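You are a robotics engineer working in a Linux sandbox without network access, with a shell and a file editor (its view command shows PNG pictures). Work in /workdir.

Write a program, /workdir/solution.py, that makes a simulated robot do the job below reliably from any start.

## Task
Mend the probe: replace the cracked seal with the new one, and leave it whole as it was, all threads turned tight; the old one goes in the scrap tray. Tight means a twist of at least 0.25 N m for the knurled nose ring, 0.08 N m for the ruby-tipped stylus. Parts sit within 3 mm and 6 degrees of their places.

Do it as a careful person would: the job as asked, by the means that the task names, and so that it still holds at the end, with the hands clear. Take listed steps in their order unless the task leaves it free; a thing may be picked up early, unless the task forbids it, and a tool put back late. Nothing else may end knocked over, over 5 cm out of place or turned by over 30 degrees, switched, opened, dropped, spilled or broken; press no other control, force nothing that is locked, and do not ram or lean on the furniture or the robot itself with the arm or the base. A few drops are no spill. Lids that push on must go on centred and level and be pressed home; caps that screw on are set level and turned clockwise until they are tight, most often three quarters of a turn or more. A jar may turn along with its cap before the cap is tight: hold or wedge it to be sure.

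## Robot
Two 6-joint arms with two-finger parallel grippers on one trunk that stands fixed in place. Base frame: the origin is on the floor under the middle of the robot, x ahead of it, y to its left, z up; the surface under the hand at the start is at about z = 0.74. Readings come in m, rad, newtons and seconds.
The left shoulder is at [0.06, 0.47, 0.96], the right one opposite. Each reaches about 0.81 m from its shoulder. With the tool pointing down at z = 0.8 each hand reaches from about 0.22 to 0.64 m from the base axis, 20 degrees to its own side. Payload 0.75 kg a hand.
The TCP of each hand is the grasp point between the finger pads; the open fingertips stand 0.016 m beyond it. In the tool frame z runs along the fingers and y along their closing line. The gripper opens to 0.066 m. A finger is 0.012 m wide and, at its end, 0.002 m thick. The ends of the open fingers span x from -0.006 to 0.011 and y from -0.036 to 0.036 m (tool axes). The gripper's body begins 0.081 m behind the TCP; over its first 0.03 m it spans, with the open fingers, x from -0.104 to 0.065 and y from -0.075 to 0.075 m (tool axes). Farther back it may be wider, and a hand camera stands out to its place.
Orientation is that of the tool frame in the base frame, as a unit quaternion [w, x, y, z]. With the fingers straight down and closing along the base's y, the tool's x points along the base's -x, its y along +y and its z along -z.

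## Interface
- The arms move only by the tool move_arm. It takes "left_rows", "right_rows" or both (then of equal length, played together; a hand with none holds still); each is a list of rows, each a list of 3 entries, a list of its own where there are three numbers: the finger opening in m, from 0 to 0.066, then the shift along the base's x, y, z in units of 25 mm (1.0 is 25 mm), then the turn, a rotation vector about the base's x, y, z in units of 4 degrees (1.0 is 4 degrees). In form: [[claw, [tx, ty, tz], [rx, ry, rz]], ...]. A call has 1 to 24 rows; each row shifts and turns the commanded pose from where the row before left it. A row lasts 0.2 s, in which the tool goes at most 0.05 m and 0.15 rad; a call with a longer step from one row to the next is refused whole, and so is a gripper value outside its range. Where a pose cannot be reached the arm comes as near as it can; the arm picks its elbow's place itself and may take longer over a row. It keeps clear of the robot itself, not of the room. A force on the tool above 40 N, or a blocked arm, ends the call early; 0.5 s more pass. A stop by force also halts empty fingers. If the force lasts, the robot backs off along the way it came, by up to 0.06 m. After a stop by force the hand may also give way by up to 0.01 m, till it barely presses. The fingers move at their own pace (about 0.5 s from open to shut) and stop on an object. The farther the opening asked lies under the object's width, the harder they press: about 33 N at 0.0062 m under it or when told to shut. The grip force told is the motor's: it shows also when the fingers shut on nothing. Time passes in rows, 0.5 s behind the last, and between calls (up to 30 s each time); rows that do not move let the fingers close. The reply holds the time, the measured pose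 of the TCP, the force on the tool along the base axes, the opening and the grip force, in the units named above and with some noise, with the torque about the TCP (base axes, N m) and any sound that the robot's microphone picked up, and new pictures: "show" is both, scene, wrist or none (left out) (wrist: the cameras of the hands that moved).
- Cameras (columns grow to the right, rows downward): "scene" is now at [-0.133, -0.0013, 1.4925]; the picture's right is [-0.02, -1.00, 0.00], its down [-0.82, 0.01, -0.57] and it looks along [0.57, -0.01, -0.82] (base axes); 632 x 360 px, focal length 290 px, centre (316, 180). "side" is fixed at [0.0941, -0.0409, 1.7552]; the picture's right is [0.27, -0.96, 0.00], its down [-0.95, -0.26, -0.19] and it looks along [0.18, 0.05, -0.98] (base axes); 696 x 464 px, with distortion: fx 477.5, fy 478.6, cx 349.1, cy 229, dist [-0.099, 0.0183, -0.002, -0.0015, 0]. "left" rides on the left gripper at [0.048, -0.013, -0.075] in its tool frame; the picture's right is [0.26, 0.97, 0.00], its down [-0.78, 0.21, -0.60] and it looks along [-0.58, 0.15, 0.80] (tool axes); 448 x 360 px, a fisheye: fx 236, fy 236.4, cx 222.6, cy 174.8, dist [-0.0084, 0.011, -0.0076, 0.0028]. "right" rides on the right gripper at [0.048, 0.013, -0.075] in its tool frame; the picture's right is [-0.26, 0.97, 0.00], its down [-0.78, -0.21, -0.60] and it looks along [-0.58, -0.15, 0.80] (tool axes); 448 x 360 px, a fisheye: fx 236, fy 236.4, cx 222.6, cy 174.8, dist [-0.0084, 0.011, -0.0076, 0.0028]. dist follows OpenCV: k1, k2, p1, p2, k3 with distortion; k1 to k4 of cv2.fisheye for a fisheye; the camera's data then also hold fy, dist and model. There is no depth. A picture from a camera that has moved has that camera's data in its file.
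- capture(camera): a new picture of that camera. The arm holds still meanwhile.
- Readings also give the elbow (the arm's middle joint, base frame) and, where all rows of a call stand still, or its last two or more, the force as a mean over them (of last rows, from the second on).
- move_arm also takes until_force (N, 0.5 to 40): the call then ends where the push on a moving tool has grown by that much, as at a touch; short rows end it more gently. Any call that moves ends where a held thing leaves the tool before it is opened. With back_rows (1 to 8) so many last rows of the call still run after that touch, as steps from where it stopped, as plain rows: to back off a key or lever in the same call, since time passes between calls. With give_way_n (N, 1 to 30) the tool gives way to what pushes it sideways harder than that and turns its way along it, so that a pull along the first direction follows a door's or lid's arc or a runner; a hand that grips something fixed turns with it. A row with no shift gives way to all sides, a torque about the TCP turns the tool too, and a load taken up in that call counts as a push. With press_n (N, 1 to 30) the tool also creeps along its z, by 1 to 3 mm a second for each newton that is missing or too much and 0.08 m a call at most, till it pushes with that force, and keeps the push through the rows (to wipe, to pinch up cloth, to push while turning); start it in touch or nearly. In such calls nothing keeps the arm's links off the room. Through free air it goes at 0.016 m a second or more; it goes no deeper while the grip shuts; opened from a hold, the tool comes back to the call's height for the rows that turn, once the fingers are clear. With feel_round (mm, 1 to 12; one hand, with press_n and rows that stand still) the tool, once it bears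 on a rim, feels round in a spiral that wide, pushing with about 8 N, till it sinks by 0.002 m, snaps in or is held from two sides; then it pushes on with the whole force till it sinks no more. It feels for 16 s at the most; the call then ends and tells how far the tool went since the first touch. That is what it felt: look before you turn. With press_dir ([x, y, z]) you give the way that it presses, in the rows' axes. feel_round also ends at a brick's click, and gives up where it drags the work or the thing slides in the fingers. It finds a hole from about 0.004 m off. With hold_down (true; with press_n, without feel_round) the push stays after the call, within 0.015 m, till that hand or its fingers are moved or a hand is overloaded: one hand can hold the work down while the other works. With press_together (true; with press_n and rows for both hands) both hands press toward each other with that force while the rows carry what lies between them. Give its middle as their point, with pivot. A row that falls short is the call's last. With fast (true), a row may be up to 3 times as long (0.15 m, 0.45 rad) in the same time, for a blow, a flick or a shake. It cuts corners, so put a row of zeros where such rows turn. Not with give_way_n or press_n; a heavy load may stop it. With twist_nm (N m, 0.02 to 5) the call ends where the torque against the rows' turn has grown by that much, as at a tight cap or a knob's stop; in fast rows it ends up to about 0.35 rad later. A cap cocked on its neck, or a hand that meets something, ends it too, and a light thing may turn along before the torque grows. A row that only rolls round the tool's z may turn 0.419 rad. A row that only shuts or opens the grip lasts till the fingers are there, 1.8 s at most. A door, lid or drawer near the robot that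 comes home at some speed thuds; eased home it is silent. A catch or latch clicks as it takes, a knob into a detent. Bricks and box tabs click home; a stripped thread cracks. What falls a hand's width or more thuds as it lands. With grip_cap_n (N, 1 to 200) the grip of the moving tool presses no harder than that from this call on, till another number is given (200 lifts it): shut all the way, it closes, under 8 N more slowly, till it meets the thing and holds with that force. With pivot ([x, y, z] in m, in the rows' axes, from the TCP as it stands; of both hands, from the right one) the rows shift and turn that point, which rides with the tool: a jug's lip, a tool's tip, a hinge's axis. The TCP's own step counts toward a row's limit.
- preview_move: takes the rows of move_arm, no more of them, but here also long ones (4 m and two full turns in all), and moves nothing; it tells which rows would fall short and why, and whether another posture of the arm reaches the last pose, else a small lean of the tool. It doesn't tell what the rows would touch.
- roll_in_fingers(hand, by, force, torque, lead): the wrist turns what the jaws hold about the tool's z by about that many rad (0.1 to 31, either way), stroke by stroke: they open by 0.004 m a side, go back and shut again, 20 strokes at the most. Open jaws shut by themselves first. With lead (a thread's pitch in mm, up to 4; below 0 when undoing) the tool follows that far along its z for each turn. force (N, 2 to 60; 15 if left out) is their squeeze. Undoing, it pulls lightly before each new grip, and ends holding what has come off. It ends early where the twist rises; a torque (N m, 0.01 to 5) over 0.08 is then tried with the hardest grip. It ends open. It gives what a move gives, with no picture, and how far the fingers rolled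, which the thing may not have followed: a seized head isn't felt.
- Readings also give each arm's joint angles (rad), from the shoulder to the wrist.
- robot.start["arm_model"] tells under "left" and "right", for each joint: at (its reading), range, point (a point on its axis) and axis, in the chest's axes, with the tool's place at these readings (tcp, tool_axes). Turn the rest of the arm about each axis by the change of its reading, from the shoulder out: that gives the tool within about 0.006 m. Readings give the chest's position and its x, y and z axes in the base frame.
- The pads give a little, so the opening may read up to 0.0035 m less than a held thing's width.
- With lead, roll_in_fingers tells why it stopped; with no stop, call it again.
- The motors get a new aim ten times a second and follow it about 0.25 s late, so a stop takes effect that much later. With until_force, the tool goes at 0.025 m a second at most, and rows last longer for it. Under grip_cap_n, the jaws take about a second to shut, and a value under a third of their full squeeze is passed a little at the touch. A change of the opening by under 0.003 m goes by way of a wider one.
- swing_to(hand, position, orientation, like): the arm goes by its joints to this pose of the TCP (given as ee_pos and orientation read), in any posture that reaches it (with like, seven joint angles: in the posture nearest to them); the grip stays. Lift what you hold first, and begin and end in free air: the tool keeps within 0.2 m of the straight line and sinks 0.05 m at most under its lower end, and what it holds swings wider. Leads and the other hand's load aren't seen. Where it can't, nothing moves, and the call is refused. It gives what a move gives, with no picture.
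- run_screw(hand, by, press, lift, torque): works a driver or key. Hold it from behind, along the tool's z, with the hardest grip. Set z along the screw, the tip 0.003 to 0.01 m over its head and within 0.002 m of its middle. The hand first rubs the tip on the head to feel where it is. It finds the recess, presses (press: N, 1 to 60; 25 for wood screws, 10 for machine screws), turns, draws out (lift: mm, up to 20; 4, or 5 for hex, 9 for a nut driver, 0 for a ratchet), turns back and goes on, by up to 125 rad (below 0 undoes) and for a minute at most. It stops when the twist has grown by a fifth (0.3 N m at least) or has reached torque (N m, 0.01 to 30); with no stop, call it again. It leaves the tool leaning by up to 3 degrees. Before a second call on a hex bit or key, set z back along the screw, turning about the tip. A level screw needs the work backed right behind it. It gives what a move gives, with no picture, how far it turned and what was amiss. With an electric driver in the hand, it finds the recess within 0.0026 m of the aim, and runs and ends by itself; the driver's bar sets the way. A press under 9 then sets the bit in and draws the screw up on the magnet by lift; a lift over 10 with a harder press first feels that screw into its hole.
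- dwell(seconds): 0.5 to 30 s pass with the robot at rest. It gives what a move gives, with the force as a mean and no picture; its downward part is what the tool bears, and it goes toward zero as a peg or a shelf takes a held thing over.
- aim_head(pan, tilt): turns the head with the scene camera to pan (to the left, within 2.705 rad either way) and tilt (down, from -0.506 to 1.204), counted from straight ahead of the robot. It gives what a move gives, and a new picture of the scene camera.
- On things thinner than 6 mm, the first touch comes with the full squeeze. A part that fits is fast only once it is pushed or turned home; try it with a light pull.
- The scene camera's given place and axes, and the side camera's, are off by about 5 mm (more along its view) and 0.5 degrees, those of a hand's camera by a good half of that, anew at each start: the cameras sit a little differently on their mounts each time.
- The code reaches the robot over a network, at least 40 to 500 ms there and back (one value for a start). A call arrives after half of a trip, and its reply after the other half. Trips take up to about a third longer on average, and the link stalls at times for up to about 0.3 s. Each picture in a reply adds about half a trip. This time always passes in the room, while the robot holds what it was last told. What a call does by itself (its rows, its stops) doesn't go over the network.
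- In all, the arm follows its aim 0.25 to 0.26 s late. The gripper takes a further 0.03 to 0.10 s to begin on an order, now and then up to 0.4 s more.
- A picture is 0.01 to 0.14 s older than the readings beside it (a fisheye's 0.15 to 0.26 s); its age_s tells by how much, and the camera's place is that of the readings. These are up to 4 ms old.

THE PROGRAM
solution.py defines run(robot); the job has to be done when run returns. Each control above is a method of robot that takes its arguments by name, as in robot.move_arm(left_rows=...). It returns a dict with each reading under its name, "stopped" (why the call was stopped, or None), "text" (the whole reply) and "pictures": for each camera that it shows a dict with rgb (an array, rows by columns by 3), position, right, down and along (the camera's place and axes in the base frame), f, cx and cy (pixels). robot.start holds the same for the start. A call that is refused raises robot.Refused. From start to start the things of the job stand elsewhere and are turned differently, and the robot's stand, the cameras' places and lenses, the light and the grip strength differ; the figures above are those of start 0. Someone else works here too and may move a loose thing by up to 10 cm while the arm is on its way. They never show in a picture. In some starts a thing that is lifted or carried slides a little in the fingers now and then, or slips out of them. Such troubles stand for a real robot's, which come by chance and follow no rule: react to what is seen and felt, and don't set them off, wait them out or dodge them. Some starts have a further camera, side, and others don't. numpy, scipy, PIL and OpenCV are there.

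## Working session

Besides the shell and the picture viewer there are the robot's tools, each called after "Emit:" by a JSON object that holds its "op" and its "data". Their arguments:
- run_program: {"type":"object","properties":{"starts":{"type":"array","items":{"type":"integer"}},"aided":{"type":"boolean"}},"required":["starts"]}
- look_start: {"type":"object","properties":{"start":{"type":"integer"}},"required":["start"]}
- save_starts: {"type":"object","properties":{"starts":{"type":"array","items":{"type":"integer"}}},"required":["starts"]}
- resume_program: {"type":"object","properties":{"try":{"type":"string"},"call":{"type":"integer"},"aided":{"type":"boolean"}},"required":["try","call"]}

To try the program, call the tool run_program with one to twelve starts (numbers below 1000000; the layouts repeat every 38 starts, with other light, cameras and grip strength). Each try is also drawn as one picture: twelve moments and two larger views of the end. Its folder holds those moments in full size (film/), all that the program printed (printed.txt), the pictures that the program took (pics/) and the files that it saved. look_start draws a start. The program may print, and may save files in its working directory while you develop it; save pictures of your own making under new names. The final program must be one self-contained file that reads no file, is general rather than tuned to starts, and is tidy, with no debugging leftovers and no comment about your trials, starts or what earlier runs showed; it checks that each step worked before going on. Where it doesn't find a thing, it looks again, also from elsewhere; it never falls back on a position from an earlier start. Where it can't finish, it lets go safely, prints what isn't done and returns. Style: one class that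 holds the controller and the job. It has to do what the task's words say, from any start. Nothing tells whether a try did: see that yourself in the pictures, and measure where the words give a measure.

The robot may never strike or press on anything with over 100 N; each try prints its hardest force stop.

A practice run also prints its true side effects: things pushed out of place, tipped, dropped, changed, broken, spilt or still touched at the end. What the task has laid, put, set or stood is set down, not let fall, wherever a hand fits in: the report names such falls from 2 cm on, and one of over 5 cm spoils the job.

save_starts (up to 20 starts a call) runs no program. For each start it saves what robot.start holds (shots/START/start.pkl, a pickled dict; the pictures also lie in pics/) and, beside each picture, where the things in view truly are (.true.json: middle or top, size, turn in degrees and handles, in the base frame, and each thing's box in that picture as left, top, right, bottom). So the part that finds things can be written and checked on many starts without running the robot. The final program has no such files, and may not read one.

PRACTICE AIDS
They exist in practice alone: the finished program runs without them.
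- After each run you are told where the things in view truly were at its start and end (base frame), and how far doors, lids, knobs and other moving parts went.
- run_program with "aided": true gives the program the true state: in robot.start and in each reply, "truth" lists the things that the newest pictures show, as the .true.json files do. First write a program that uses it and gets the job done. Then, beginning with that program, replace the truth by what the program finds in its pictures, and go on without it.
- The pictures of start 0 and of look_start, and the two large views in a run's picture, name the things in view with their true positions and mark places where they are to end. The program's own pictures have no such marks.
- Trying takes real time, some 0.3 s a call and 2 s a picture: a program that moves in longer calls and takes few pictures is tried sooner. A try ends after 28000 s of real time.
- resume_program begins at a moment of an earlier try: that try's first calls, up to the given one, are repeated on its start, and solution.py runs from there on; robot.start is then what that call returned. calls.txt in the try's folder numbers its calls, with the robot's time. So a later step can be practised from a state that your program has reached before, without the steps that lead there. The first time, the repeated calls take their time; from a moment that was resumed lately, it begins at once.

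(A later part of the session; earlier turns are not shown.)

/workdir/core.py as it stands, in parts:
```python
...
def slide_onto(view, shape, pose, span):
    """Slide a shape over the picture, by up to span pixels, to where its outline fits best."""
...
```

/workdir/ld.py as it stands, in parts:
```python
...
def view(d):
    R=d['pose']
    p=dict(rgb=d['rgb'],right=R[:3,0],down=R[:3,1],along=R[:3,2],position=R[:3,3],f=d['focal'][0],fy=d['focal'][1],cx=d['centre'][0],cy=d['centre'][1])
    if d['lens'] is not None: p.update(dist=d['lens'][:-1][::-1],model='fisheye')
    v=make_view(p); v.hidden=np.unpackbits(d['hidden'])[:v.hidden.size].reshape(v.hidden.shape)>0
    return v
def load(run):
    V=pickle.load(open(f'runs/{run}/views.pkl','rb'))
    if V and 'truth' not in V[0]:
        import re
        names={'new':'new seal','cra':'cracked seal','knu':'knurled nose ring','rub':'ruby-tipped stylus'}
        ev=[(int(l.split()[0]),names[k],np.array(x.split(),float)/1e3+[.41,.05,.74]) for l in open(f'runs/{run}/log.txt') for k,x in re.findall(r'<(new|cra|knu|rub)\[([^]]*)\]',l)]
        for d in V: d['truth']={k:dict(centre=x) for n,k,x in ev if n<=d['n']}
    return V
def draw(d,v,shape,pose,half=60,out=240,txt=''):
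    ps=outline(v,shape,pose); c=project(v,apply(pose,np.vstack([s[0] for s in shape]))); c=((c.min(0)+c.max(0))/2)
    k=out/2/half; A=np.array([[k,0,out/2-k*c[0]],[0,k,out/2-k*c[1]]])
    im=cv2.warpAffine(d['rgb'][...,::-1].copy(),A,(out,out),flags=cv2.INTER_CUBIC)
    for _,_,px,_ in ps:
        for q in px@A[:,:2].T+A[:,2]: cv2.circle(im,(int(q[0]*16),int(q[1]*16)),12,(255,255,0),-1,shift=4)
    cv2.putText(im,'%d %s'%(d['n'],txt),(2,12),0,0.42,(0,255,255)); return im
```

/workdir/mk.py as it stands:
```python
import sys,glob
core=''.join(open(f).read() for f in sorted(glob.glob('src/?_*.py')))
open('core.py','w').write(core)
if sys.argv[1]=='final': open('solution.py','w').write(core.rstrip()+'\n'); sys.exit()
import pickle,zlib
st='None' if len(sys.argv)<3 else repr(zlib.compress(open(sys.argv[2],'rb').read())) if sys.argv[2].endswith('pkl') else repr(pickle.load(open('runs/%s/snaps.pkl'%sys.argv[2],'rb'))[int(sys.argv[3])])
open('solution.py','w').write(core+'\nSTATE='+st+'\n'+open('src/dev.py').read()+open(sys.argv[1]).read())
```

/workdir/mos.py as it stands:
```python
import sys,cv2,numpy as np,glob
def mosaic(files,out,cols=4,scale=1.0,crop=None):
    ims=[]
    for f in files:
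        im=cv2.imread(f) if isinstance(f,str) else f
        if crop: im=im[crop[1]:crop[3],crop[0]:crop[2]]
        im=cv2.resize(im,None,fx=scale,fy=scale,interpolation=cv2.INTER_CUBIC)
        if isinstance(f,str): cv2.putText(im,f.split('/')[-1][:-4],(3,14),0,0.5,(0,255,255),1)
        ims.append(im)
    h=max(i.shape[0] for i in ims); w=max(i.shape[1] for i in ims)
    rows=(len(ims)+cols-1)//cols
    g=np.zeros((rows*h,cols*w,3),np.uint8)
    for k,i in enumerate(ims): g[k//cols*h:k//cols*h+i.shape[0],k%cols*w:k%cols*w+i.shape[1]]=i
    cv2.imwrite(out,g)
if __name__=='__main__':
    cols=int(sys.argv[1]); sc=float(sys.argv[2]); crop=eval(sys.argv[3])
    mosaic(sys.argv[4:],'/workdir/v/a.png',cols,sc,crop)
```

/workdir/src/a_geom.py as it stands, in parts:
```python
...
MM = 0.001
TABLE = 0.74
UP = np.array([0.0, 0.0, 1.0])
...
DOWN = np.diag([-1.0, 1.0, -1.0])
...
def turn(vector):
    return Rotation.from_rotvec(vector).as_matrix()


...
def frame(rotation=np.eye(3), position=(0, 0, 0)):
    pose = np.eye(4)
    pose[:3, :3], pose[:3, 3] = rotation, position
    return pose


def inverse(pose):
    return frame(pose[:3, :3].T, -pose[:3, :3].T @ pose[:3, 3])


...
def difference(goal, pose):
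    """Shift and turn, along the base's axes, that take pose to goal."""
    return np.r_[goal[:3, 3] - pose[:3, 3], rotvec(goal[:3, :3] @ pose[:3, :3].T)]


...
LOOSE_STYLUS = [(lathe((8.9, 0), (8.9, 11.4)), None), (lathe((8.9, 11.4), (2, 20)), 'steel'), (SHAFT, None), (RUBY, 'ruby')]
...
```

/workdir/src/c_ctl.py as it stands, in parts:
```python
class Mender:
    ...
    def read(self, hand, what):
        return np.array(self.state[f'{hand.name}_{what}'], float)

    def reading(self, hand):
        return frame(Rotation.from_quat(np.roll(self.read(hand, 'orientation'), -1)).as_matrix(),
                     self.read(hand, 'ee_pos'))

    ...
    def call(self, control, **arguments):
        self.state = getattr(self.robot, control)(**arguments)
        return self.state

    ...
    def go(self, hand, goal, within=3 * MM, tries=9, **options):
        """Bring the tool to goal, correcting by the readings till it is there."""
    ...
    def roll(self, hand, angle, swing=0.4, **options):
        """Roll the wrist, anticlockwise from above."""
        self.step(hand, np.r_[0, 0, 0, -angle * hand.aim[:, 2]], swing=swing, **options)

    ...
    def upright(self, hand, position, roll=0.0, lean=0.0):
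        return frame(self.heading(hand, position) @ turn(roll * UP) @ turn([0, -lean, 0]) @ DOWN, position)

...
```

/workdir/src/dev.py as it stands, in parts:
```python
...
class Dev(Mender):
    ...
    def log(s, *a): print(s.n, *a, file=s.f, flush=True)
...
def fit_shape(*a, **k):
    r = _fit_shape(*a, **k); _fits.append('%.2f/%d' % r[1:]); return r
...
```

```bash
cd /workdir && ./l 027_start22 138 190 170 | cut -c1-170 | awk 'NR<=62'
```

```text
138 l p[1.4 -2.8 113.] [-0.1 -0.1] q0.05 30.7 F[-3 5 2] T0.06 
139 l p[2.3 -3.5 138.7] [0.2 -0.1] q0.05 30.7 F[2 -3 -3] T-0.05 <cra[1 -1 125] y-90 t0>
140 l p[2.7 -4.1 167.2] [-0. 0.3] q0.05 30.7 F[-1 0 -6] T-0.03 <cra[1 -1 153] y-90 t1>
140 >> scrap cracked seal
140 FREE_SPOT [-101. 25. 0.] 
141 truth <cra[1 -1 155] y-90 t0>
141 LOAD None [2.9 0.1 19.1] [0. -0.] 1.00/55 1.00/55 1.00/55 1.00/55 0.98/55 1.00/55 0.89/56 1.00/55
142 l p[3.4 -5.9 173.5] [0.3 -0.3] q-2.31 30.7 F[2 -1 -3] T0.08 <cra[6 -6 160] y135 t1>
143 l p[-94. 18.8 176.8] [-3. 0.8] q-2.35 30.7 F[6 -13 -1] T0.08 <cra[-92 18 163] y126 t3>
143 >> release left
144 l p[-106.3 28.1 42.2] [-3.1 1.2] q-2.33 30.7 F[0 -1 4] T-0.14 <cra[-104 28 28] y127 t3>
145 truth <cra[-105 28 27] y127 t3>
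145 LOAD None [1.8 0.4 22.8] [-0.1 -0.] 0.73/55 0.71/55 0.69/55 0.61/54 0.69/55 0.61/54 0.73/56 0.61/54
146 l p[-104.3 28.6 31.9] [-3.6 2.] q-2.34 30.7 F[-5 11 3] T0.09 <cra[-102 28 18] y127 t4>
147 l p[-100.8 27.9 25.2] [-3.7 1.4] q-2.35 30.7 F[-4 10 2] T0.06 <cra[-99 28 11] y127 t4>
148 l p[-99.8 26.3 22.] [-3.3 1.] q-2.35 30.7 F[-2 7 3] T-0.11 <cra[-98 26 8] y127 t3>
149 l p[-101.4 25.5 20.] [-3.4 1.1] q-2.34 30.7 F[-4 10 2] T-0.06 <cra[-100 25 6] y127 t3>
150 l p[-101.7 25. 20.] [-3.3 0.9] q-2.34 46.8 F[0 -2 0] T0.01 <cra[-100 25 5] y127 t0>
151 l p[-102.6 26.8 63.3] [-3.6 1.8] q-2.34 46.8 F[0 0 -4] T-0.04 
152 PART cracked seal [-101.6 25.3 -8.2] 0.64/55 0.64/55 0.64/55
152 >> pick_up cracked seal right
152 >> find cracked seal
153 l p[-99.9 21.7 168.] [-3.7 1.9] q-2.33 46.8 F[0 1 -5] T-0.09 
154 l p[-99.3 19.5 171.6] [-3.3 1.3] q0.02 46.8 F[2 -5 -1] T-0.12 
155 l p[-113.1 49.2 175.6] [-0.1 -0.6] q0.06 46.8 F[6 -11 0] T-0.1 
156 l p[-112.8 50.4 175.6] [0.3 -0.9] q0.06 65.7 F[5 -9 -1] T-0.09 
157 PART cracked seal [-100.4 25. -1.6] 0.97/31 0.94/31 0.94/31
158 l p[-113. 50.5 175.7] [0.3 -0.9] q0.06 65.7 F[5 -9 0] T-0.07 
159 l p[-142.3 490.6 319.4] [0.7 0.1] q0.10 65.7 F[0 0 -5] T0.1 
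160 r p[-146.2 -505.8 306.3] [-0.5 0.3] q-1.98 52.1 F[-2 2 -1] T-0.12 
161 r p[-95.3 18.3 160.3] [-3.7 -0.3] q-1.94 52.1 F[-6 -13 -1] T-0.12 
162 r p[-93. 24.7 170.6] [-3.5 0.3] q-1.94 52.1 F[-6 -14 -2] T-0.09 
163 PART cracked seal [-100.4 26.5 -4.6] 0.91/33 0.91/33 0.91/33
164 r p[-98.3 26.8 62.9] [-3.3 0.7] q-1.97 52.1 F[1 2 3] T-0.04 
165 truth <cra[-154 65 5] y130 t0>
165 PART cracked seal [-154.6 66.5 -0.2] 1.00/43 0.07/57 0.02/56
165 MISHAP the cracked seal is not where it was
165 >> recover
166 r p[-99.7 30.9 166.7] [-3.5 0.2] q-1.94 52.1 F[1 0 -5] T0.12 
166 >> scrap cracked seal
166 >> find cracked seal
167 r p[-98.4 32.6 170.5] [-3.1 0.5] q-0.10 52.1 F[-2 -4 -4] T0.13 
168 r p[-145.6 -498. 324.] [1.2 -0.2] q-0.08 52.1 F[0 0 -6] T-0.12 
169 l p[-168.3 102.8 164.9] [-0.3 0.7] q0.06 65.7 F[-3 8 -2] T0.11 
170 l p[-165.4 94.7 168.6] [-0.3 0.6] q0.06 65.7 F[-2 10 0] T0.08 
171 l p[-165.4 93.3 169.] [-0.2 0.4] q0.06 65.7 F[-1 2 0] T0.09 
172 PART cracked seal [-154.9 64.5 -2.2] 1.00/32 1.00/32 1.00/32
173 LIES_IN_TRAY False 
173 >> pick_up cracked seal right
173 >> find cracked seal
174 l p[-165.5 93. 169.] [-0.2 0.4] q0.06 65.7 F[-1 2 1] T0.09 
175 PART cracked seal [-154.7 64.6 -1.4] 1.00/32 1.00/32 1.00/32
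176 l p[-165.5 92.9 169.] [-0.1 0.4] q0.06 65.7 F[0 2 0] T0.07 
177 l p[-144.9 488.3 311.2] [0.3 0.1] q0.11 65.7 F[-1 0 -4] T0.13 
178 r p[-153.5 63.2 164.3] [-0.1 -0.6] q-0.07 52.1 F[-4 -16 -1] T-0.15 
179 PART cracked seal [-155.2 64.8 -0.6] 0.94/34 0.94/34 0.94/34
180 r p[-152.7 66. 109.] [0.2 -0.1] q-0.08 52.1 F[1 3 4] T-0.06 right OOR: row 3 (row 3: the arm would meet the robots body; short by 0.021 m and 0.0 rad) 
181 r p[-153.1 65.4 107.3] [0. -0.2] q-0.08 52.1 F[1 4 3] T-0.1 right OOR: row 1 (row 1: the arm would meet the robots body; short by 0.021 m and 0.0 rad) 
182 r p[-153.2 65.3 107.1] [0. -0.2] q-0.08 52.1 F[0 4 3] T-0.09 right OOR: row 1 (row 1: the arm would meet the robots body; short by 0.016 m and 0.0 rad) 
183 r p[-153.3 65.2 106.9] [0. -0.2] q-0.08 52.1 F[1 3 3] T-0.07 right OOR: row 1 (row 1: the arm would meet the robots body; short by 0.014 m and 0.0 rad) 
184 r p[-153.4 64.8 106.8] [0. -0.2] q-0.08 52.1 F[1 3 3] T-0.06 right OOR: row 1 (row 1: the arm would meet the robots body; short by 0.018 m and 0.0 rad) 
185 r p[-153.5 64.7 106.6] [0. -0.2] q-0.08 52.1 F[0 2 2] T-0.06 right OOR: row 1 (row 1: the arm would meet the robots body; short by 0.015 m and 0.0 rad) 
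```

```bash
cd /workdir && ls runs/027_start22/film | tail -4; grep -l preview e*.py; grep -h -B3 -A6 preview e*.py | head -40
```

```text
08_204s.png
09_257s.png
10_307s.png
11_365s.png
e11.py
e9.py
            for yaw in (-90,-45,0,45,90,135):
                g=frame(turn(np.radians(yaw)*UP)@DOWN,[x,0.1,0.76]); d=difference(shifted(g,[0,0,.2]),m.reading(L))
                rows=[[0.05,(d[:3]/0.025).tolist(),(np.degrees(d[3:])/4).tolist()],[0.05,[0,0,-8],[0,0,0]]]
                m.log(x,yaw,m.robot.preview_move(left_rows=rows)['text'].replace('\n',' | ')[:200])
--
    m.probe=frame(np.eye(3),[0,0,0.74])
    h,o=m.hands['left'],m.hands['right']
    m.go(o,m.upright(o,np.array([0.22,-0.40,1.05])),0.02)
    r=m.robot.preview_move(left_rows=[[0.066,[1,0,0],[0,0,0]]]); m.log(r.keys(),r['text'])
    rng=np.random.default_rng(2)
    for G in ([0.26,-0.02,0.92],[0.24,0.14,0.92],[0.25,0.30,0.85]):
        G=m.upright(h,np.array(G)); m.go(h,G,0.01)
        for i in range(24):
            e=difference(G,m.pose(h))
            m.step(h,e*0.5+np.r_[rng.normal(size=3)*[.004,.004,.01],rng.normal(size=3)*0.01]*(1 if i%8<5 else 0.3),rest=2*(i%2))
```

View /workdir/runs/027_start22/film.png

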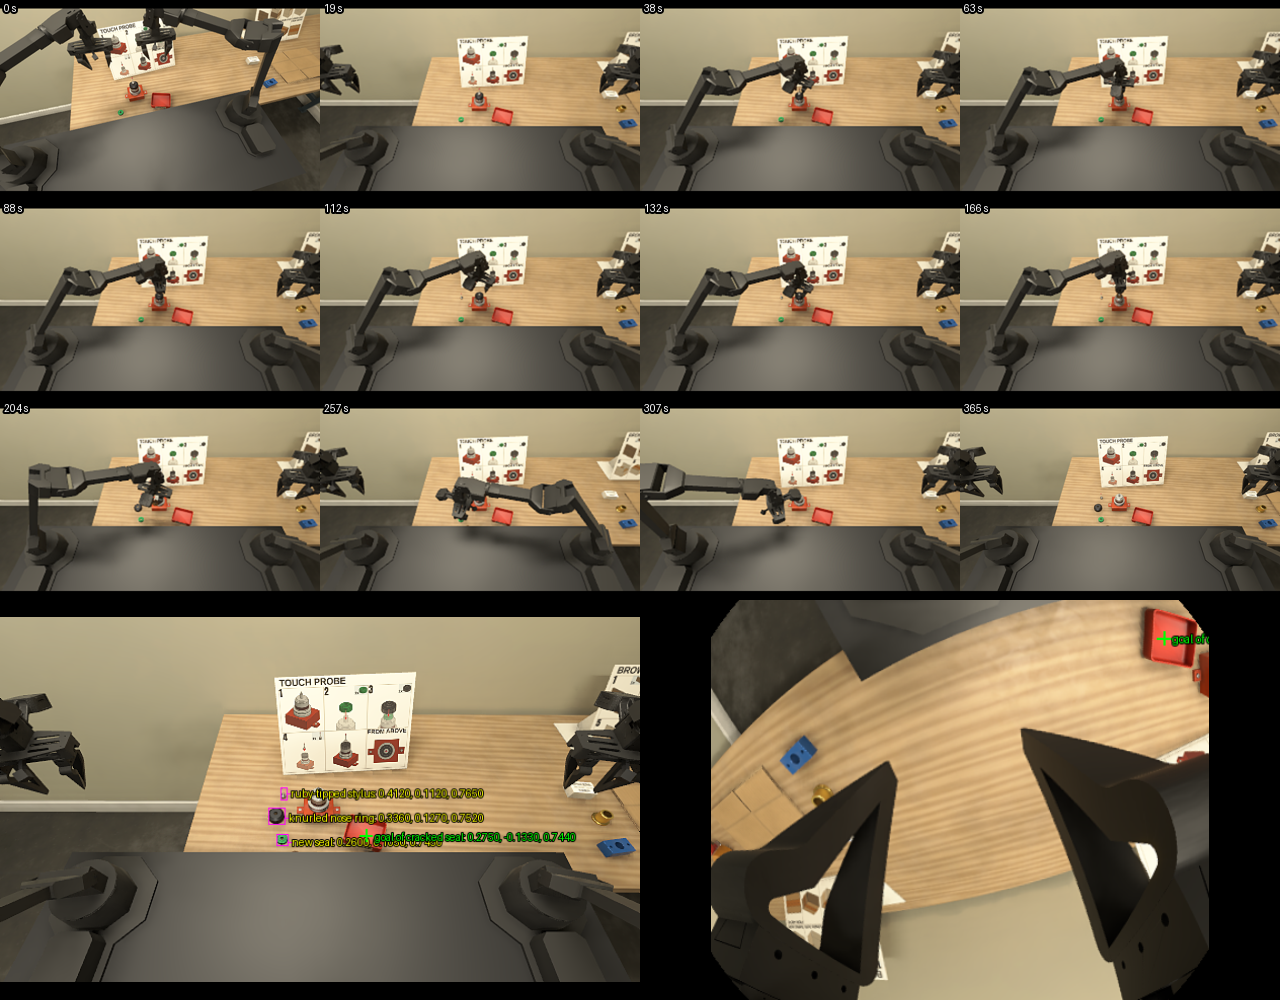

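```bash
cd /workdir && cat > e14.py <<'E'
def experiment(m):
    m.probe=frame(np.eye(3),[0,0,0.74])
    L,R=m.hands['left'],m.hands['right']
    m.go(R,m.upright(R,np.array([0.22,-0.45,1.05])),0.02)
    m.go(L,m.upright(L,np.array([0.3,0.1,0.95])),0.02)
    def ok(x,yaw,lean,z=0.76,op=0.052,y=0.1):
        g=frame(turn([0,np.radians(lean),0])@turn(np.radians(yaw)*UP)@DOWN,[x,y,z]); top=g@frame(position=-0.18*UP); d=difference(top,m.reading(L))
        rows=[[op,(d[:3]/0.025).tolist(),(np.degrees(d[3:])/4).tolist()],[op,((g-top)[:3,3]/0.025).tolist(),[0,0,0]]]
        r=m.robot.preview_move(left_rows=rows); m.t=r['text']; m.k=r.keys()
        return 'short by' not in r['text']
    ok(0.3,0,0); m.log(m.k,m.t); ok(0.2,0,0); m.log(m.t)
    def edge(*a,**k):
        lo,hi=0.12,0.28
        for i in range(6):
            x=(lo+hi)/2
            if ok(x,*a,**k): hi=x
            else: lo=x
        return int(hi*1e3)
    for lean in (0,10,20,30,45):
        m.log(lean,[edge(yaw,lean) for yaw in (-180,-135,-90,-45,0,45,90)])
    m.log('z',[edge(0,0,z=z) for z in (0.75,0.78,0.8,0.82,0.84,0.85,0.86,0.87)])
    m.log('op',[edge(90,20,op=op) for op in (0.0,0.04,0.066)])
    m.log(m.read(L,'ee_pos'))
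E
python3 mk.py e14.py; ./l 027_start27 134 145 150;  ./l 027_start27 257 268 150; ./l 027_start27 345 356 170
```

```text
134 r p[2.4 2.8 129.8] [0.3 0.4] q-0.01 52.1 F[2 2 3] T-0.09 
135 PROBE bias [4.8 0.3 2.1] [-1.4 -1.3 0.7] 0.94/189 0.94/189
136 r p[2.5 2.8 127.] [0.2 0.5] q-0.01 52.1 F[1 2 4] T0.09 
137 r p[2. 0.5 119.8] [-0.2 -0.5] q0.00 52.1 F[-6 -7 1] T0.14 
138 r p[3.2 2.2 118.3] [0.3 0.1] q0.01 52.1 F[3 3 4] T0.12 
139 r p[3.5 2.2 115.7] [0.2 -0.] q0.01 52.1 F[-1 -2 2] T0.11 
140 r p[2.6 1.9 111.4] [0.1 -0.2] q0.01 52.1 F[-2 -3 2] T0.08 
141 r p[1.4 1.9 110.4] [-0.3 -0.1] q0.01 36.7 F[4 2 4] T0. 
142 r p[1.4 1.9 110.4] [-0.3 -0.1] q0.01 36.7 F[2 2 4] T0. 
143 r p[0.9 1.1 110.4] [-0.4 -0.4] q0.01 51.7 F[-5 -8 0] T0.03 
143 MISHAP the fingers missed the cracked seal
143 >> recover
144 r p[0.7 2. 163.4] [-0.9 -0.9] q0.01 51.7 F[0 -2 -4] T0.12 
144 >> remove cracked seal
145 r p[0. 1.1 173.1] [0.2 0.3] q0.01 51.7 F[12 14 1] T-0.09 
257 PART nose ring [19. -119.6 1.7] 0.84/109 0.83/109 0.83/109
258 r p[19.8 -119.9 22.9] [-0.1 -0.1] q-0.28 65.9 F[0 1 3] T0.17 
259 r p[19.3 -120.4 19.9] [-0.2 -0.3] q-0.27 65.9 F[-1 -3 3] T0.14 
260 PART nose ring [19.2 -119.9 1.6] 0.23/128 0.76/127 0.76/127
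261 r p[19.5 -120. 19.2] [-0. -0.1] q-0.27 47.9 F[-2 -1 3] T0.02 <knu[19 -120 12] y-82 t0>
262 r p[18.9 -118.5 163.6] [-0.8 -0.2] q-0.26 0.0/26N F[2 1 1] T-0.04 the held thing left the tool; RESET <knu[14 -125 12] y-74 t0>
262 MISHAP the nose ring slipped
262 >> recover
263 r p[19.2 -118.2 163.5] [-0.7 -0.3] q-0.26 65.9 F[2 1 1] T-0.01 
263 >> refit nose ring
263 >> pick_up nose ring right
263 >> find nose ring
264 r p[-2.7 -136.7 172.5] [0.1 -0.1] q-0.00 65.9 F[9 7 -1] T0.06 
265 r p[-3. -137.7 172.3] [0.2 -0.1] q0.00 65.9 F[8 6 -1] T0.06 
266 PART nose ring [13.8 -123.9 -1.4] 1.00/50 0.43/14 0.09/11 1.00/50 1.00/50
267 r p[11.9 -124.3 169.1] [-0.3 -0.1] q-0.26 65.9 F[-10 -6 0] T-0.1 
268 PART nose ring [13.8 -123.4 -2.5] 1.00/51 0.46/13 0.08/12 1.00/51 1.00/51
345 r p[0.3 0.2 171.8] [0.1 0.3] q-0.99 65.9 F[13 16 1] T0.06 
346 PROBE bias [4.1 -0.5 3.1] [-1.5 -1.5 0.6] 0.89/182 0.89/182
346 FITTED -0.3 0.93/76
346 >> refit stylus
346 >> pick_up stylus right
346 >> find stylus
347 r p[-133.4 -24.5 175.5] [0.1 0.3] q-0.01 65.9 F[7 10 -1] T0.14 
348 r p[-133.5 -24.8 175.6] [0.2 0.3] q-0.00 65.9 F[6 9 -1] T0.08 
349 PART stylus [-119.4 1. -0.6] 0.62/24 0.62/24 0.62/24
350 r p[-120.7 0. 169.2] [-0.3 -0.2] q0.25 39.9 F[-7 -10 -2] T0.14 
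351 PART stylus [-119.6 0.7 -1.3] 0.60/25 0.60/25 0.60/25
352 r p[-117.7 1.6 64.7] [0.2 0.3] q0.26 39.9 F[0 2 3] T-0.1 
353 PART stylus [-118.1 0.8 -1.4] 0.46/39 0.46/39 0.46/39
354 r p[-117.8 1.9 37.7] [-0.1 0.3] q0.24 39.9 F[0 1 3] T-0.06 
355 PART False stylus [-118.1 0.8 -1.4] 0.45/49 0.45/49 0.45/49
355 MISHAP the stylus is not where it was
355 >> recover
356 r p[-116. 5.4 167.8] [0. -0.2] q0.26 39.9 F[-1 0 -5] T0.1 
356 >> refit stylus
356 >> pick_up stylus right
356 >> find stylus
```

Emit:
{"op": "run_program", "data": {"starts": [0], "aided": true}}

```text
start 0: the program crashed; ended at 5 s after 3 calls; force stops 0; side effects: none; picture: runs/028_start0/film.png
truly, at the start (base frame, m): new seal middle [0.358, 0.166, 0.745], turned -85.0 degrees; knurled nose ring middle [0.41, 0.05, 0.837], turned -90.0 degrees; ruby-tipped stylus middle [0.41, 0.05, 0.876], turned -90.0 degrees; scrap top [0.261, -0.204, 0.744], turned -116.0 degrees; scrap tray middle [0.261, -0.204, 0.754], turned -116.0 degrees; leaflet middle [0.623, -0.042, 0.873], turned -96.0 degrees
truly, at the end (base frame, m): new seal middle [0.358, 0.166, 0.745], turned -85.0 degrees; knurled nose ring middle [0.41, 0.05, 0.837], turned -90.0 degrees; ruby-tipped stylus middle [0.41, 0.05, 0.876], turned -90.0 degrees; scrap top [0.261, -0.204, 0.744], turned -116.0 degrees; leaflet middle [0.623, -0.042, 0.873], turned -96.0 degrees; scrap tray middle [0.261, -0.204, 0.754], turned -116.0 degrees; bearing block middle [0.28, -0.78, 0.753], turned -82.0 degrees
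", line 1201, in run
    try: experiment(m)
         ~~~~~~~~~~^^^
  File "solution.py", line 1214, in experiment
    ok(0.3,0,0); m.log(m.k,m.t); ok(0.2,0,0); m.log(m.t)
                                 ~~^^^^^^^^^
  File "solution.py", line 1212, in ok
    r=m.robot.preview_move(left_rows=rows); m.t=r['text']; m.k=r.keys()
  File "solution.py", line 1119, in f
    outer.snap(); outer.n += 1
    ~~~~~~~~~~^^
  File "solution.py", line 1152, in snap
    s.snaps[s.n] = zlib.compress(pickle.dumps(d), 1)
                                 ~~~~~~~~~~~~^^^
TypeError: cannot pickle 'dict_keys' object

Traceback (most recent call last):
  File "solution.py", line 1203, in run
    finally: m.finish()
             ~~~~~~~~^^
  File "solution.py", line 1171, in finish
    pickle.dump(s.rec, open('rec.pkl', 'wb')); s.snap(); pickle.dump(s.snaps, open('snaps.pkl', 'wb')); pickle.dump(s.views, open('views.pkl', 'wb')); s.f.close()
                                               ~~~~~~^^
  File "solution.py", line 1152, in snap
    s.snaps[s.n] = zlib.compress(pickle.dumps(d), 1)
                                 ~~~~~~~~~~~~^^^
TypeError: cannot pickle 'dict_keys' object
```

```bash
cd /workdir && tail -n +4 runs/028_start0/log.txt | cut -c1-400
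```

```text
3 dict_keys(['stopped', 'text', 'every row is in reach', 'truth', 'pictures']) every row is in reach
3 Traceback (most recent call last):
  File "solution.py", line 1201, in run
    try: experiment(m)
         ~~~~~~~~~~^^^
  File "solution.py", line 1214, in experiment
    ok(0.3,0,0); m.log(m.k,m.t); ok(0.2,0,0); m.log(m.t)
                                 ~~^^^^^^^^^
  File "solution.py", line 1212, in ok
    r=m.robot.preview_move(left_rows=rows); m.t=r['text']; m.k=r.keys()
  File "solution.py", line 1119, in f
    outer.snap(); outer.n += 1
    ~~~~~~~~~~^^
  File "solution.py", line 1152, in snap
    s.snaps[s.n] = zlib.compress(pickle.dumps(d), 1)
                                 ~~~~~~~~~~~~^^^
TypeError: cannot pickle 'dict_keys' object
```

```bash
cd /workdir && sed -i 's/m.k=r.keys()/m.k=list(r.keys())/' e14.py && python3 mk.py e14.py && cat > st1.py <<'E'
from ld import *
ims=[]
for r,ns in (('027_start27',(349,353,355)),('027_start2',None),('027_start8',None)):
    V=load(r)
    if ns is None:
        import re
        ns=[int(l.split()[0]) for l in open(f'runs/{r}/log.txt') if 'SIGHT_PART' in l and 'stylus' in l]; ns=[ns[1],ns[3],ns[-1]]
    for d in V:
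        if d['n'] in ns:
            v=view(d); P=np.array(d['truth']['ruby-tipped stylus']['centre']); P[2]=TABLE; P[:2]+=d['probe'][:2,3]-np.array(V[2]['truth']['knurled nose ring']['centre'][:2])
            g=slide_onto(v,LOOSE_STYLUS,inverse(v.pose)@frame(position=P),30)
            s,sh,c=fit_shape(v,LOOSE_STYLUS,g,[0.01,0.01,0.005,0.005,0.005,0],(6,4,3,2,2))
            ims.append(draw(d,v,LOOSE_STYLUS,s,70,280,'%.2f'%sh))
mosaic(ims,'v/a.png',5)
E
python3 st1.py
```

```text
(no output)
```

Emit:
{"op": "run_program", "data": {"starts": [0], "aided": true}}

```text
start 0: the program ran to its end; ended at 24 s after 280 calls; force stops 0; side effects: none; picture: runs/029_start0/film.png
truly, at the start (base frame, m): new seal middle [0.358, 0.166, 0.745], turned -85.0 degrees; knurled nose ring middle [0.41, 0.05, 0.837], turned -90.0 degrees; ruby-tipped stylus middle [0.41, 0.05, 0.876], turned -90.0 degrees; scrap top [0.261, -0.204, 0.744], turned -116.0 degrees; scrap tray middle [0.261, -0.204, 0.754], turned -116.0 degrees; leaflet middle [0.623, -0.042, 0.873], turned -96.0 degrees
truly, at the end (base frame, m): new seal middle [0.358, 0.166, 0.745], turned -85.0 degrees; knurled nose ring middle [0.41, 0.05, 0.837], turned -90.0 degrees; ruby-tipped stylus middle [0.41, 0.05, 0.876], turned -90.0 degrees; scrap top [0.261, -0.204, 0.744], turned -116.0 degrees; leaflet middle [0.623, -0.042, 0.873], turned -96.0 degrees; scrap tray middle [0.261, -0.204, 0.754], turned -116.0 degrees; bearing block middle [0.28, -0.78, 0.753], turned -82.0 degrees
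```

```bash
cd /workdir && tail -n +4 runs/029_start0/log.txt | cut -c1-400
```

```text
3 ['stopped', 'text', 'every row is in reach', 'truth', 'pictures'] every row is in reach
4 left hand would fall short: row 2 (row 2: the arm would meet the robot's body; short by 0.035 m and 0.0 rad; no clear posture reaches the last pose from here; it does with the tool turned by [-0.175, 0.192, 0.0] rad about the base axes)
46 0 [210, 240, 240, 242, 235, 242, 240]
88 10 [200, 227, 230, 232, 200, 232, 227]
130 20 [190, 217, 220, 222, 190, 222, 220]
172 30 [187, 207, 215, 212, 190, 215, 215]
214 45 [187, 207, 215, 212, 190, 215, 215]
262 z [242, 207, 197, 192, 190, 122, 122, 122]
280 op [220, 220, 220]
280 [0.3  0.1  0.95]
```

```bash
cd /workdir && cat > e14.py <<'E'
def experiment(m):
    m.probe=frame(np.eye(3),[0,0,0.74])
    L,R=m.hands['left'],m.hands['right']
    m.go(R,m.upright(R,np.array([0.22,-0.45,1.05])),0.02)
    m.go(L,m.upright(L,np.array([0.3,0.1,0.95])),0.02)
    m.call('swing_to',hand='left',position=[0.3,0.1,0.95],orientation=np.roll(Rotation.from_matrix(m.upright(L,np.array([0.3,0.1,0.95]))[:3,:3]).as_quat(),1).tolist())
    C=m.upright(L,np.array([0.3,0.1,0.95]))
    def ok(x,yaw,lean,z):
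        op=0.052
        g=frame(turn(np.radians(yaw)*UP)@turn([0,-np.radians(lean),0])@DOWN,[x,0.1,z]); top=g@frame(position=-0.18*UP); top[0,3]+=0.1; d=difference(top,C)
        rows=[[op,(d[:3]/0.025).tolist(),(np.degrees(d[3:])/4).tolist()],[op,((g-top)[:3,3]/0.025).tolist(),[0,0,0]]]
        r=m.robot.preview_move(left_rows=rows)
        return 'short by' not in r['text']
    def edge(*a,**k):
        lo,hi=0.16,0.29
        for i in range(6):
            x=(lo+hi)/2
            if ok(x,*a,**k): hi=x
            else: lo=x
        return (lo+hi)/2
    out=[]
    for z in (0.76,0.77):
      for lean in (0,10,20,30):
        row=[]
        for yaw in (-180,-165,-150,-120,-90,-60,-30,-15,0):
            l=lean if yaw<-90 else -lean
            x=edge(yaw,l,z); out.append((x,yaw,l,z)); row.append(int(x*1e3))
        m.log(z,lean,row)
    pickle.dump(out,open('plat.pkl','wb'))
E
python3 mk.py e14.py
```

```text
(no output)
```

Emit:
{"op": "run_program", "data": {"starts": [0], "aided": true}}

```text
start 0: the program ran to its end; ended at 35 s after 435 calls; force stops 0; side effects: none; picture: runs/030_start0/film.png
truly, at the start (base frame, m): new seal middle [0.358, 0.166, 0.745], turned -85.0 degrees; knurled nose ring middle [0.41, 0.05, 0.837], turned -90.0 degrees; ruby-tipped stylus middle [0.41, 0.05, 0.876], turned -90.0 degrees; scrap top [0.261, -0.204, 0.744], turned -116.0 degrees; scrap tray middle [0.261, -0.204, 0.754], turned -116.0 degrees; leaflet middle [0.623, -0.042, 0.873], turned -96.0 degrees
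truly, at the end (base frame, m): new seal middle [0.358, 0.166, 0.745], turned -85.0 degrees; knurled nose ring middle [0.41, 0.05, 0.837], turned -90.0 degrees; ruby-tipped stylus middle [0.41, 0.05, 0.876], turned -90.0 degrees; scrap top [0.261, -0.204, 0.744], turned -116.0 degrees; leaflet middle [0.623, -0.042, 0.873], turned -96.0 degrees; scrap tray middle [0.261, -0.204, 0.754], turned -116.0 degrees; bearing block middle [0.28, -0.78, 0.753], turned -82.0 degrees
```

```bash
cd /workdir && tail -n +5 runs/030_start0/log.txt | cut -c1-400
```

```text
57 0.76 0 [203, 219, 230, 248, 250, 246, 232, 234, 234]
111 0.76 10 [193, 209, 221, 236, 250, 240, 221, 209, 195]
165 0.76 20 [183, 201, 215, 232, 250, 288, 213, 199, 185]
219 0.76 30 [181, 195, 207, 226, 288, 288, 288, 288, 185]
273 0.77 0 [203, 219, 230, 240, 236, 240, 230, 217, 203]
327 0.77 10 [193, 209, 221, 236, 236, 238, 221, 209, 195]
381 0.77 20 [183, 201, 215, 230, 250, 288, 213, 199, 187]
435 0.77 30 [183, 195, 207, 223, 288, 288, 288, 288, 189]
```

View /workdir/v/a.png

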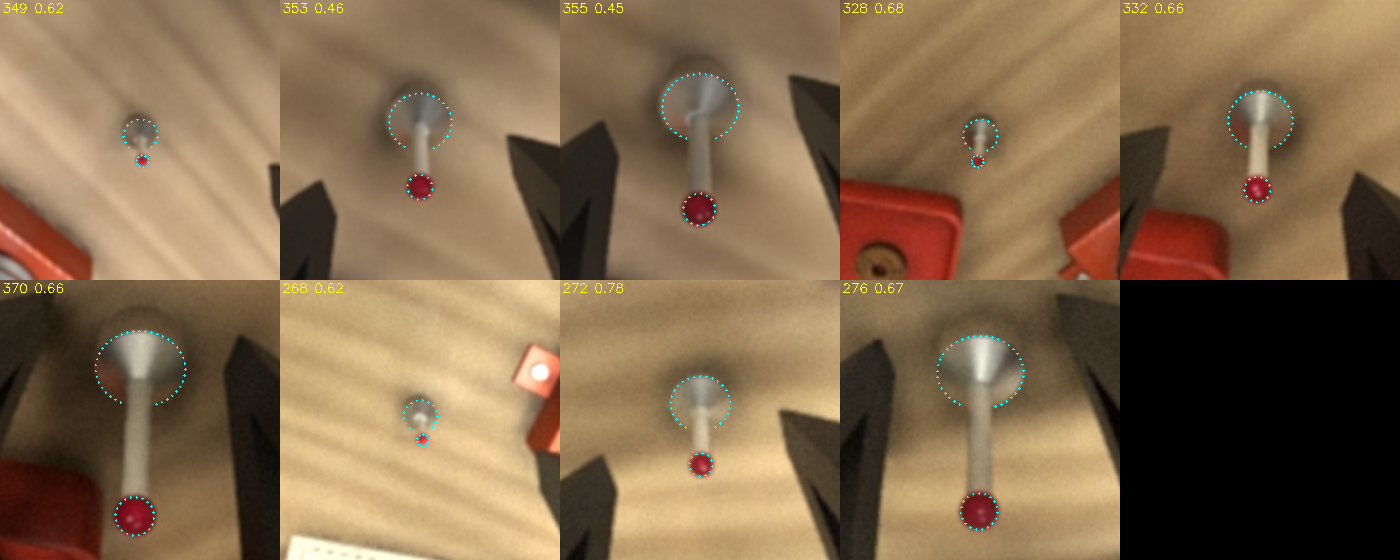

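```bash
cd /workdir && n=$(grep 'TRAY' runs/027_start21/log.txt | head -1 | cut -d' ' -f1); ./l 027_start21 $n $((n+14)) 140; echo; ./l 027_start13 166 180 140; echo; ./l 027_start13 233 249 150; echo; ./l 027_start2 336 343 170
```

```text
177 truth <cra[-24 -191 154] y-153 t0>
177 LOAD None [1.8 -0.1 15.7] [0. 0.] 0.82/50 0.82/50 0.82/51 0.82/50 0.83/52 0.82/50 0.75/51 0.82/50
177 TRAY [-21.2 -193.9 4.] [0.98/108]
178 r p[-19.3 -192.9 79.9] [-0.2 -0.] q0.55 29.9 F[1 1 2] T0.06 <cra[-21 -193 64] y-154 t1>
179 LOAD None [1.6 -0.1 15.8] [0.1 0.] 0.92/50 0.92/50 0.90/51 0.92/50 0.90/52 0.90/50 0.84/51 0.90/50
179 TRAY [-21.8 -192.8 3.5] [0.90/134]
179 >> release right
180 r p[-20. -192.8 47.] [0.2 0.] q0.57 29.9 F[2 1 3] T0. <cra[-22 -193 32] y-154 t1>
181 truth <cra[-21 -193 31] y-154 t1>
181 LOAD None [1.6 -0.2 15.9] [0.1 0.] 0.70/50 0.70/50 0.71/52 0.72/50 0.62/53 0.64/50 0.63/51 0.54/50
182 r p[-20. -192.6 40.8] [0.2 0.] q0.57 29.9 F[1 0 3] T0.04 <cra[-21 -193 25] y-154 t1>
183 r p[-21. -194. 32.6] [-0.1 -0.4] q0.57 29.9 F[-4 -5 3] T0.08 <cra[-23 -195 17] y-154 t1>
184 r p[-21.1 -193. 27.3] [-0.1 -0.1] q0.57 29.9 F[-5 -6 3] T0.04 <cra[-23 -194 12] y-154 t1>
185 r p[-19.3 -190.9 24.9] [0.1 0.] q0.57 29.9 F[-6 -8 9] T0.08 <cra[-21 -192 10] y-154 t1> <scr[-20 -191 14] y-79 t0>
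186 r p[-17.7 -188.8 24.9] [0.5 0.6] q0.57 29.9 F[0 1 3] T0. <cra[-19 -189 10] y-154 t1> <scr[-18 -189 14] y-79 t0>
187 r p[-17.5 -188.5 24.7] [0.7 0.9] q0.57 29.9 F[4 3 8] T-0.02 <cra[-18 -189 9] y-154 t2> <scr[-18 -188 14] y-79 t0>
188 r p[-16.6 -188.2 24.7] [1. 1.2] q0.57 45.9 F[3 2 7] T-0.02 <cra[-18 -183 9] y-151 t0> <scr[-18 -181 14] y-80 t0>
189 r p[-18.6 -189.6 70.9] [0.5 0.8] q0.55 45.9 F[0 0 -5] T0.02 <cra[-19 -185 9] y-150 t0> <scr[-20 -182 14] y-79 t0>
190 PART cracked seal [-20.4 -184.6 9.7] 0.43/53 0.95/58
191 LIES_IN_TRAY 
191 >> refit new seal
191 >> pick_up new seal left
191 >> find new seal

166 truth <cra[163 -222 41] y-45 t4>
166 LOAD None [2.8 -0.5 20.2] [-0.4 0.1] 0.57/54 0.57/54 0.59/54 0.62/53 0.56/54 0.68/53 0.49/55 0.62/53
166 TRAY [183.5 -193.7 10.8] [0.62/139]
166 >> release right
167 r p[184. -191.1 58.5] [-0.4 -0.2] q-0.06 30.8 F[-10 -10 2] T-0.03 <cra[172 -213 24] y-45 t4>
168 LOAD None [3.2 -0.5 19.5] [-0.4 0.1] 0.59/54 0.59/54 0.57/54 0.58/53 0.46/54 0.52/54 0.47/55 0.39/51
169 r p[185.9 -190.8 52.3] [-0. 0.1] q-0.06 30.8 F[-7 -4 3] T-0.08 <cra[174 -213 18] y-45 t4>
170 r p[185.2 -191.3 44.1] [0. 0.2] q-0.06 30.8 F[11 11 4] T-0.01 <cra[173 -213 10] y-45 t4>
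171 r p[188.7 -189.1 46.4] [0.6 0.5] q-0.06 30.8 F[-15 -14 3] T0.03 <cra[177 -211 12] y-45 t5>
172 r p[189.8 -188.6 44.7] [1. 0.9] q-0.06 30.8 F[12 11 5] T0.18 <cra[177 -210 10] y-45 t5>
173 r p[189.8 -188.5 44.7] [1.1 0.9] q-0.06 30.8 F[8 8 5] T0.14 
174 r p[189.9 -188.4 44.6] [1.2 1.] q-0.06 30.8 F[12 11 6] T0.17 <cra[178 -210 10] y-45 t5>
175 r p[188.6 -189.6 40.9] [1.1 0.8] q-0.06 45.8 F[3 4 5] T0.11 <cra[178 -210 9] y-45 t0>
176 r p[189.5 -188.3 71.4] [0.8 0.7] q-0.05 45.8 F[-1 0 -4] T0.08 <cra[177 -211 9] y-45 t0>
177 PART cracked seal [187.9 -190.3 15.8] 0.56/59 0.59/59
178 LIES_IN_TRAY False 
178 MISHAP the cracked seal is not in the tray
178 >> recover
179 r p[192.4 -184.7 177.1] [2.8 2.7] q-0.03 45.8 F[-4 -6 -2] T0. 
179 >> scrap cracked seal
179 >> find cracked seal
180 r p[132.6 -246.2 175.5] [0.3 0.2] q-0.06 45.8 F[10 10 -1] T-0.11 

233 truth <new[1 1 165] y-162 t1>
233 LOAD None [2.3 -0. 16.9] [-0.1 0.] 1.00/52 1.00/52 1.00/52 1.00/52 1.00/52 1.00/52 0.92/52 1.00/52
233 PROBE bias [-8.1 -12.7 0.7] [1.1 -2. 1.2] 1.00/152 1.00/152
234 l p[2.8 -0.4 171.4] [0.6 -0.5] q-0.07 30.8 F[0 -2 3] T0.07 <new[2 0 158] y-163 t1>
235 l p[2.7 -1.1 161.7] [0.1 -0.] q-0.08 30.8 F[0 0 3] T0.05 <new[2 0 148] y-163 t0>
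236 l p[2.5 -1.2 159.] [0.2 -0.1] q-0.08 30.8 F[0 1 3] T0.02 <new[2 0 146] y-163 t0>
237 l p[2.5 -1.7 155.3] [0.2 -0.2] q-0.08 30.8 F[2 -1 3] T0. <new[2 -1 142] y-163 t0>
238 l p[2.3 -2. 151.3] [0.2 -0.1] q-0.08 30.8 F[1 0 3] T0. <new[1 -1 138] y-163 t0>
239 l p[1.3 -2.3 147.4] [0.2 -0.1] q-0.08 30.8 F[1 0 3] T-0.05 <new[0 -1 134] y-163 t0>
240 l p[1.4 -2.9 143.4] [0.2 -0.1] q-0.08 30.8 F[1 0 3] T0. <new[1 -2 130] y-163 t0>
241 l p[0.8 -2.2 140.8] [0.2 -0.1] q-0.08 30.8 F[0 1 3] T0.05 <new[0 -1 127] y-163 t0>
242 truth <new[-1 -2 127] y-163 t0>
242 LOAD None [2.4 -0. 16.8] [-0. 0.] 1.00/52 1.00/52 1.00/52 1.00/52 1.00/52 1.00/52 0.94/52 1.00/52
242 PROBE bias [-8.8 -13.2 -0.2] [1.1 -2. 0.9] 0.98/167 0.98/167
243 l p[-2.5 -1. 129.9] [-0.4 0.2] q-0.08 30.8 F[-3 2 1] T0.06 <new[-3 1 117] y-163 t0>
244 l p[-2.1 -1. 127.9] [-0.5 0.2] q-0.08 30.8 F[-5 4 7] T-0.02 <new[-3 0 116] y-163 t0>
245 l p[1. -2.2 126.6] [0. -0.2] q-0.08 30.8 F[-6 6 3] T-0.03 <new[0 -1 114] y-163 t0>
246 l p[1.3 -2.1 126.5] [0. -0.2] q-0.08 30.8 F[-4 3 7] T0.02 <new[1 -1 114] y-163 t0>
247 l p[1.5 -2. 126.3] [0.2 -0.2] q-0.08 30.8 F[-4 1 7] T0. 
248 l {press_n: 4, feel_round: 4} p[1. -1.7 120.7] [0.3 -0.2] q-0.07 30.8 F[2 -2 0] T-0.04 went: [-0.0003, 0.0004, -0.0055] | it sank and bears again,
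249 swin l p[0.4 -0.9 120.1] [0.2 -0.1] q-0.07 30.8 F[5 -6 0] T0. <new[0 0 108] y-163 t0>
249 MISHAP the new seal does not go on
249 >> recover

336 l p[-112.5 -41.3 19.3] [0.3 -0.2] q-0.01 40.0 F[3 -3 0] T-0.09 
337 PART stylus [-112.8 -41. 1.6] 0.69/58 0.69/58 0.69/58
338 l p[-112.4 -40.8 21.4] [-0. 0.2] q-0.01 40.0 F[-4 5 -2] T0.06 
339 l p[-112.3 -41.3 21.8] [-0.1 0.] q-0.01 16.6 F[-3 2 -1] T0.09 <rub[-111 -40 26] y-162 t0>
340 l p[-106.9 -46.2 168.5] [-0.4 0.6] q-0.01 16.6 F[1 -2 -5] T-0.1 <rub[-106 -45 173] y-162 t0>
340 >> set_on stylus
341 l p[-105.7 -48.6 173.] [0.3 -0.4] q2.68 16.6 F[4 -5 -3] T-0.08 <rub[-104 -49 176] y-8 t0>
342 l p[2.4 3. 167.6] [-0.1 0.6] q2.70 16.6 F[-11 10 -2] T-0.1 <rub[4 2 171] y6 t1>
343 LOAD None [3.7 -0.1 20.2] [-9.6 -0.] 0.45/38 0.45/38 0.42/40 0.40/40 0.29/42 0.51/37 0.38/34 0.17/36
343 MISHAP the stylus sits askew in the fingers
343 >> recover
343 >> refit stylus
343 FREE_SPOT [-114. -38. -0.] 
```

```bash
cd /workdir && cat > st2.py <<'E'
from ld import *
import glob
ims=[]
for r in sorted(glob.glob('runs/027_*')):
    V=load(r[5:])
    for d in [d for d in V if d['load'] and d['load'][0]=='stylus'][::2][:3]:
        v=view(d); g=inverse(d['mount'])@d['load'][1]
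        s,sh,c=fit_shape(v,LOOSE_STYLUS,g,[2*MM,0.5*MM,2*MM,0.005,0.01,0])
        ims.append(draw(d,v,LOOSE_STYLUS,s,65,230,'%s %.2f'%(r[14:],sh)))
mosaic(ims[:12],'v/a.png',6)
E
python3 st2.py
```

```text
(no output)
```

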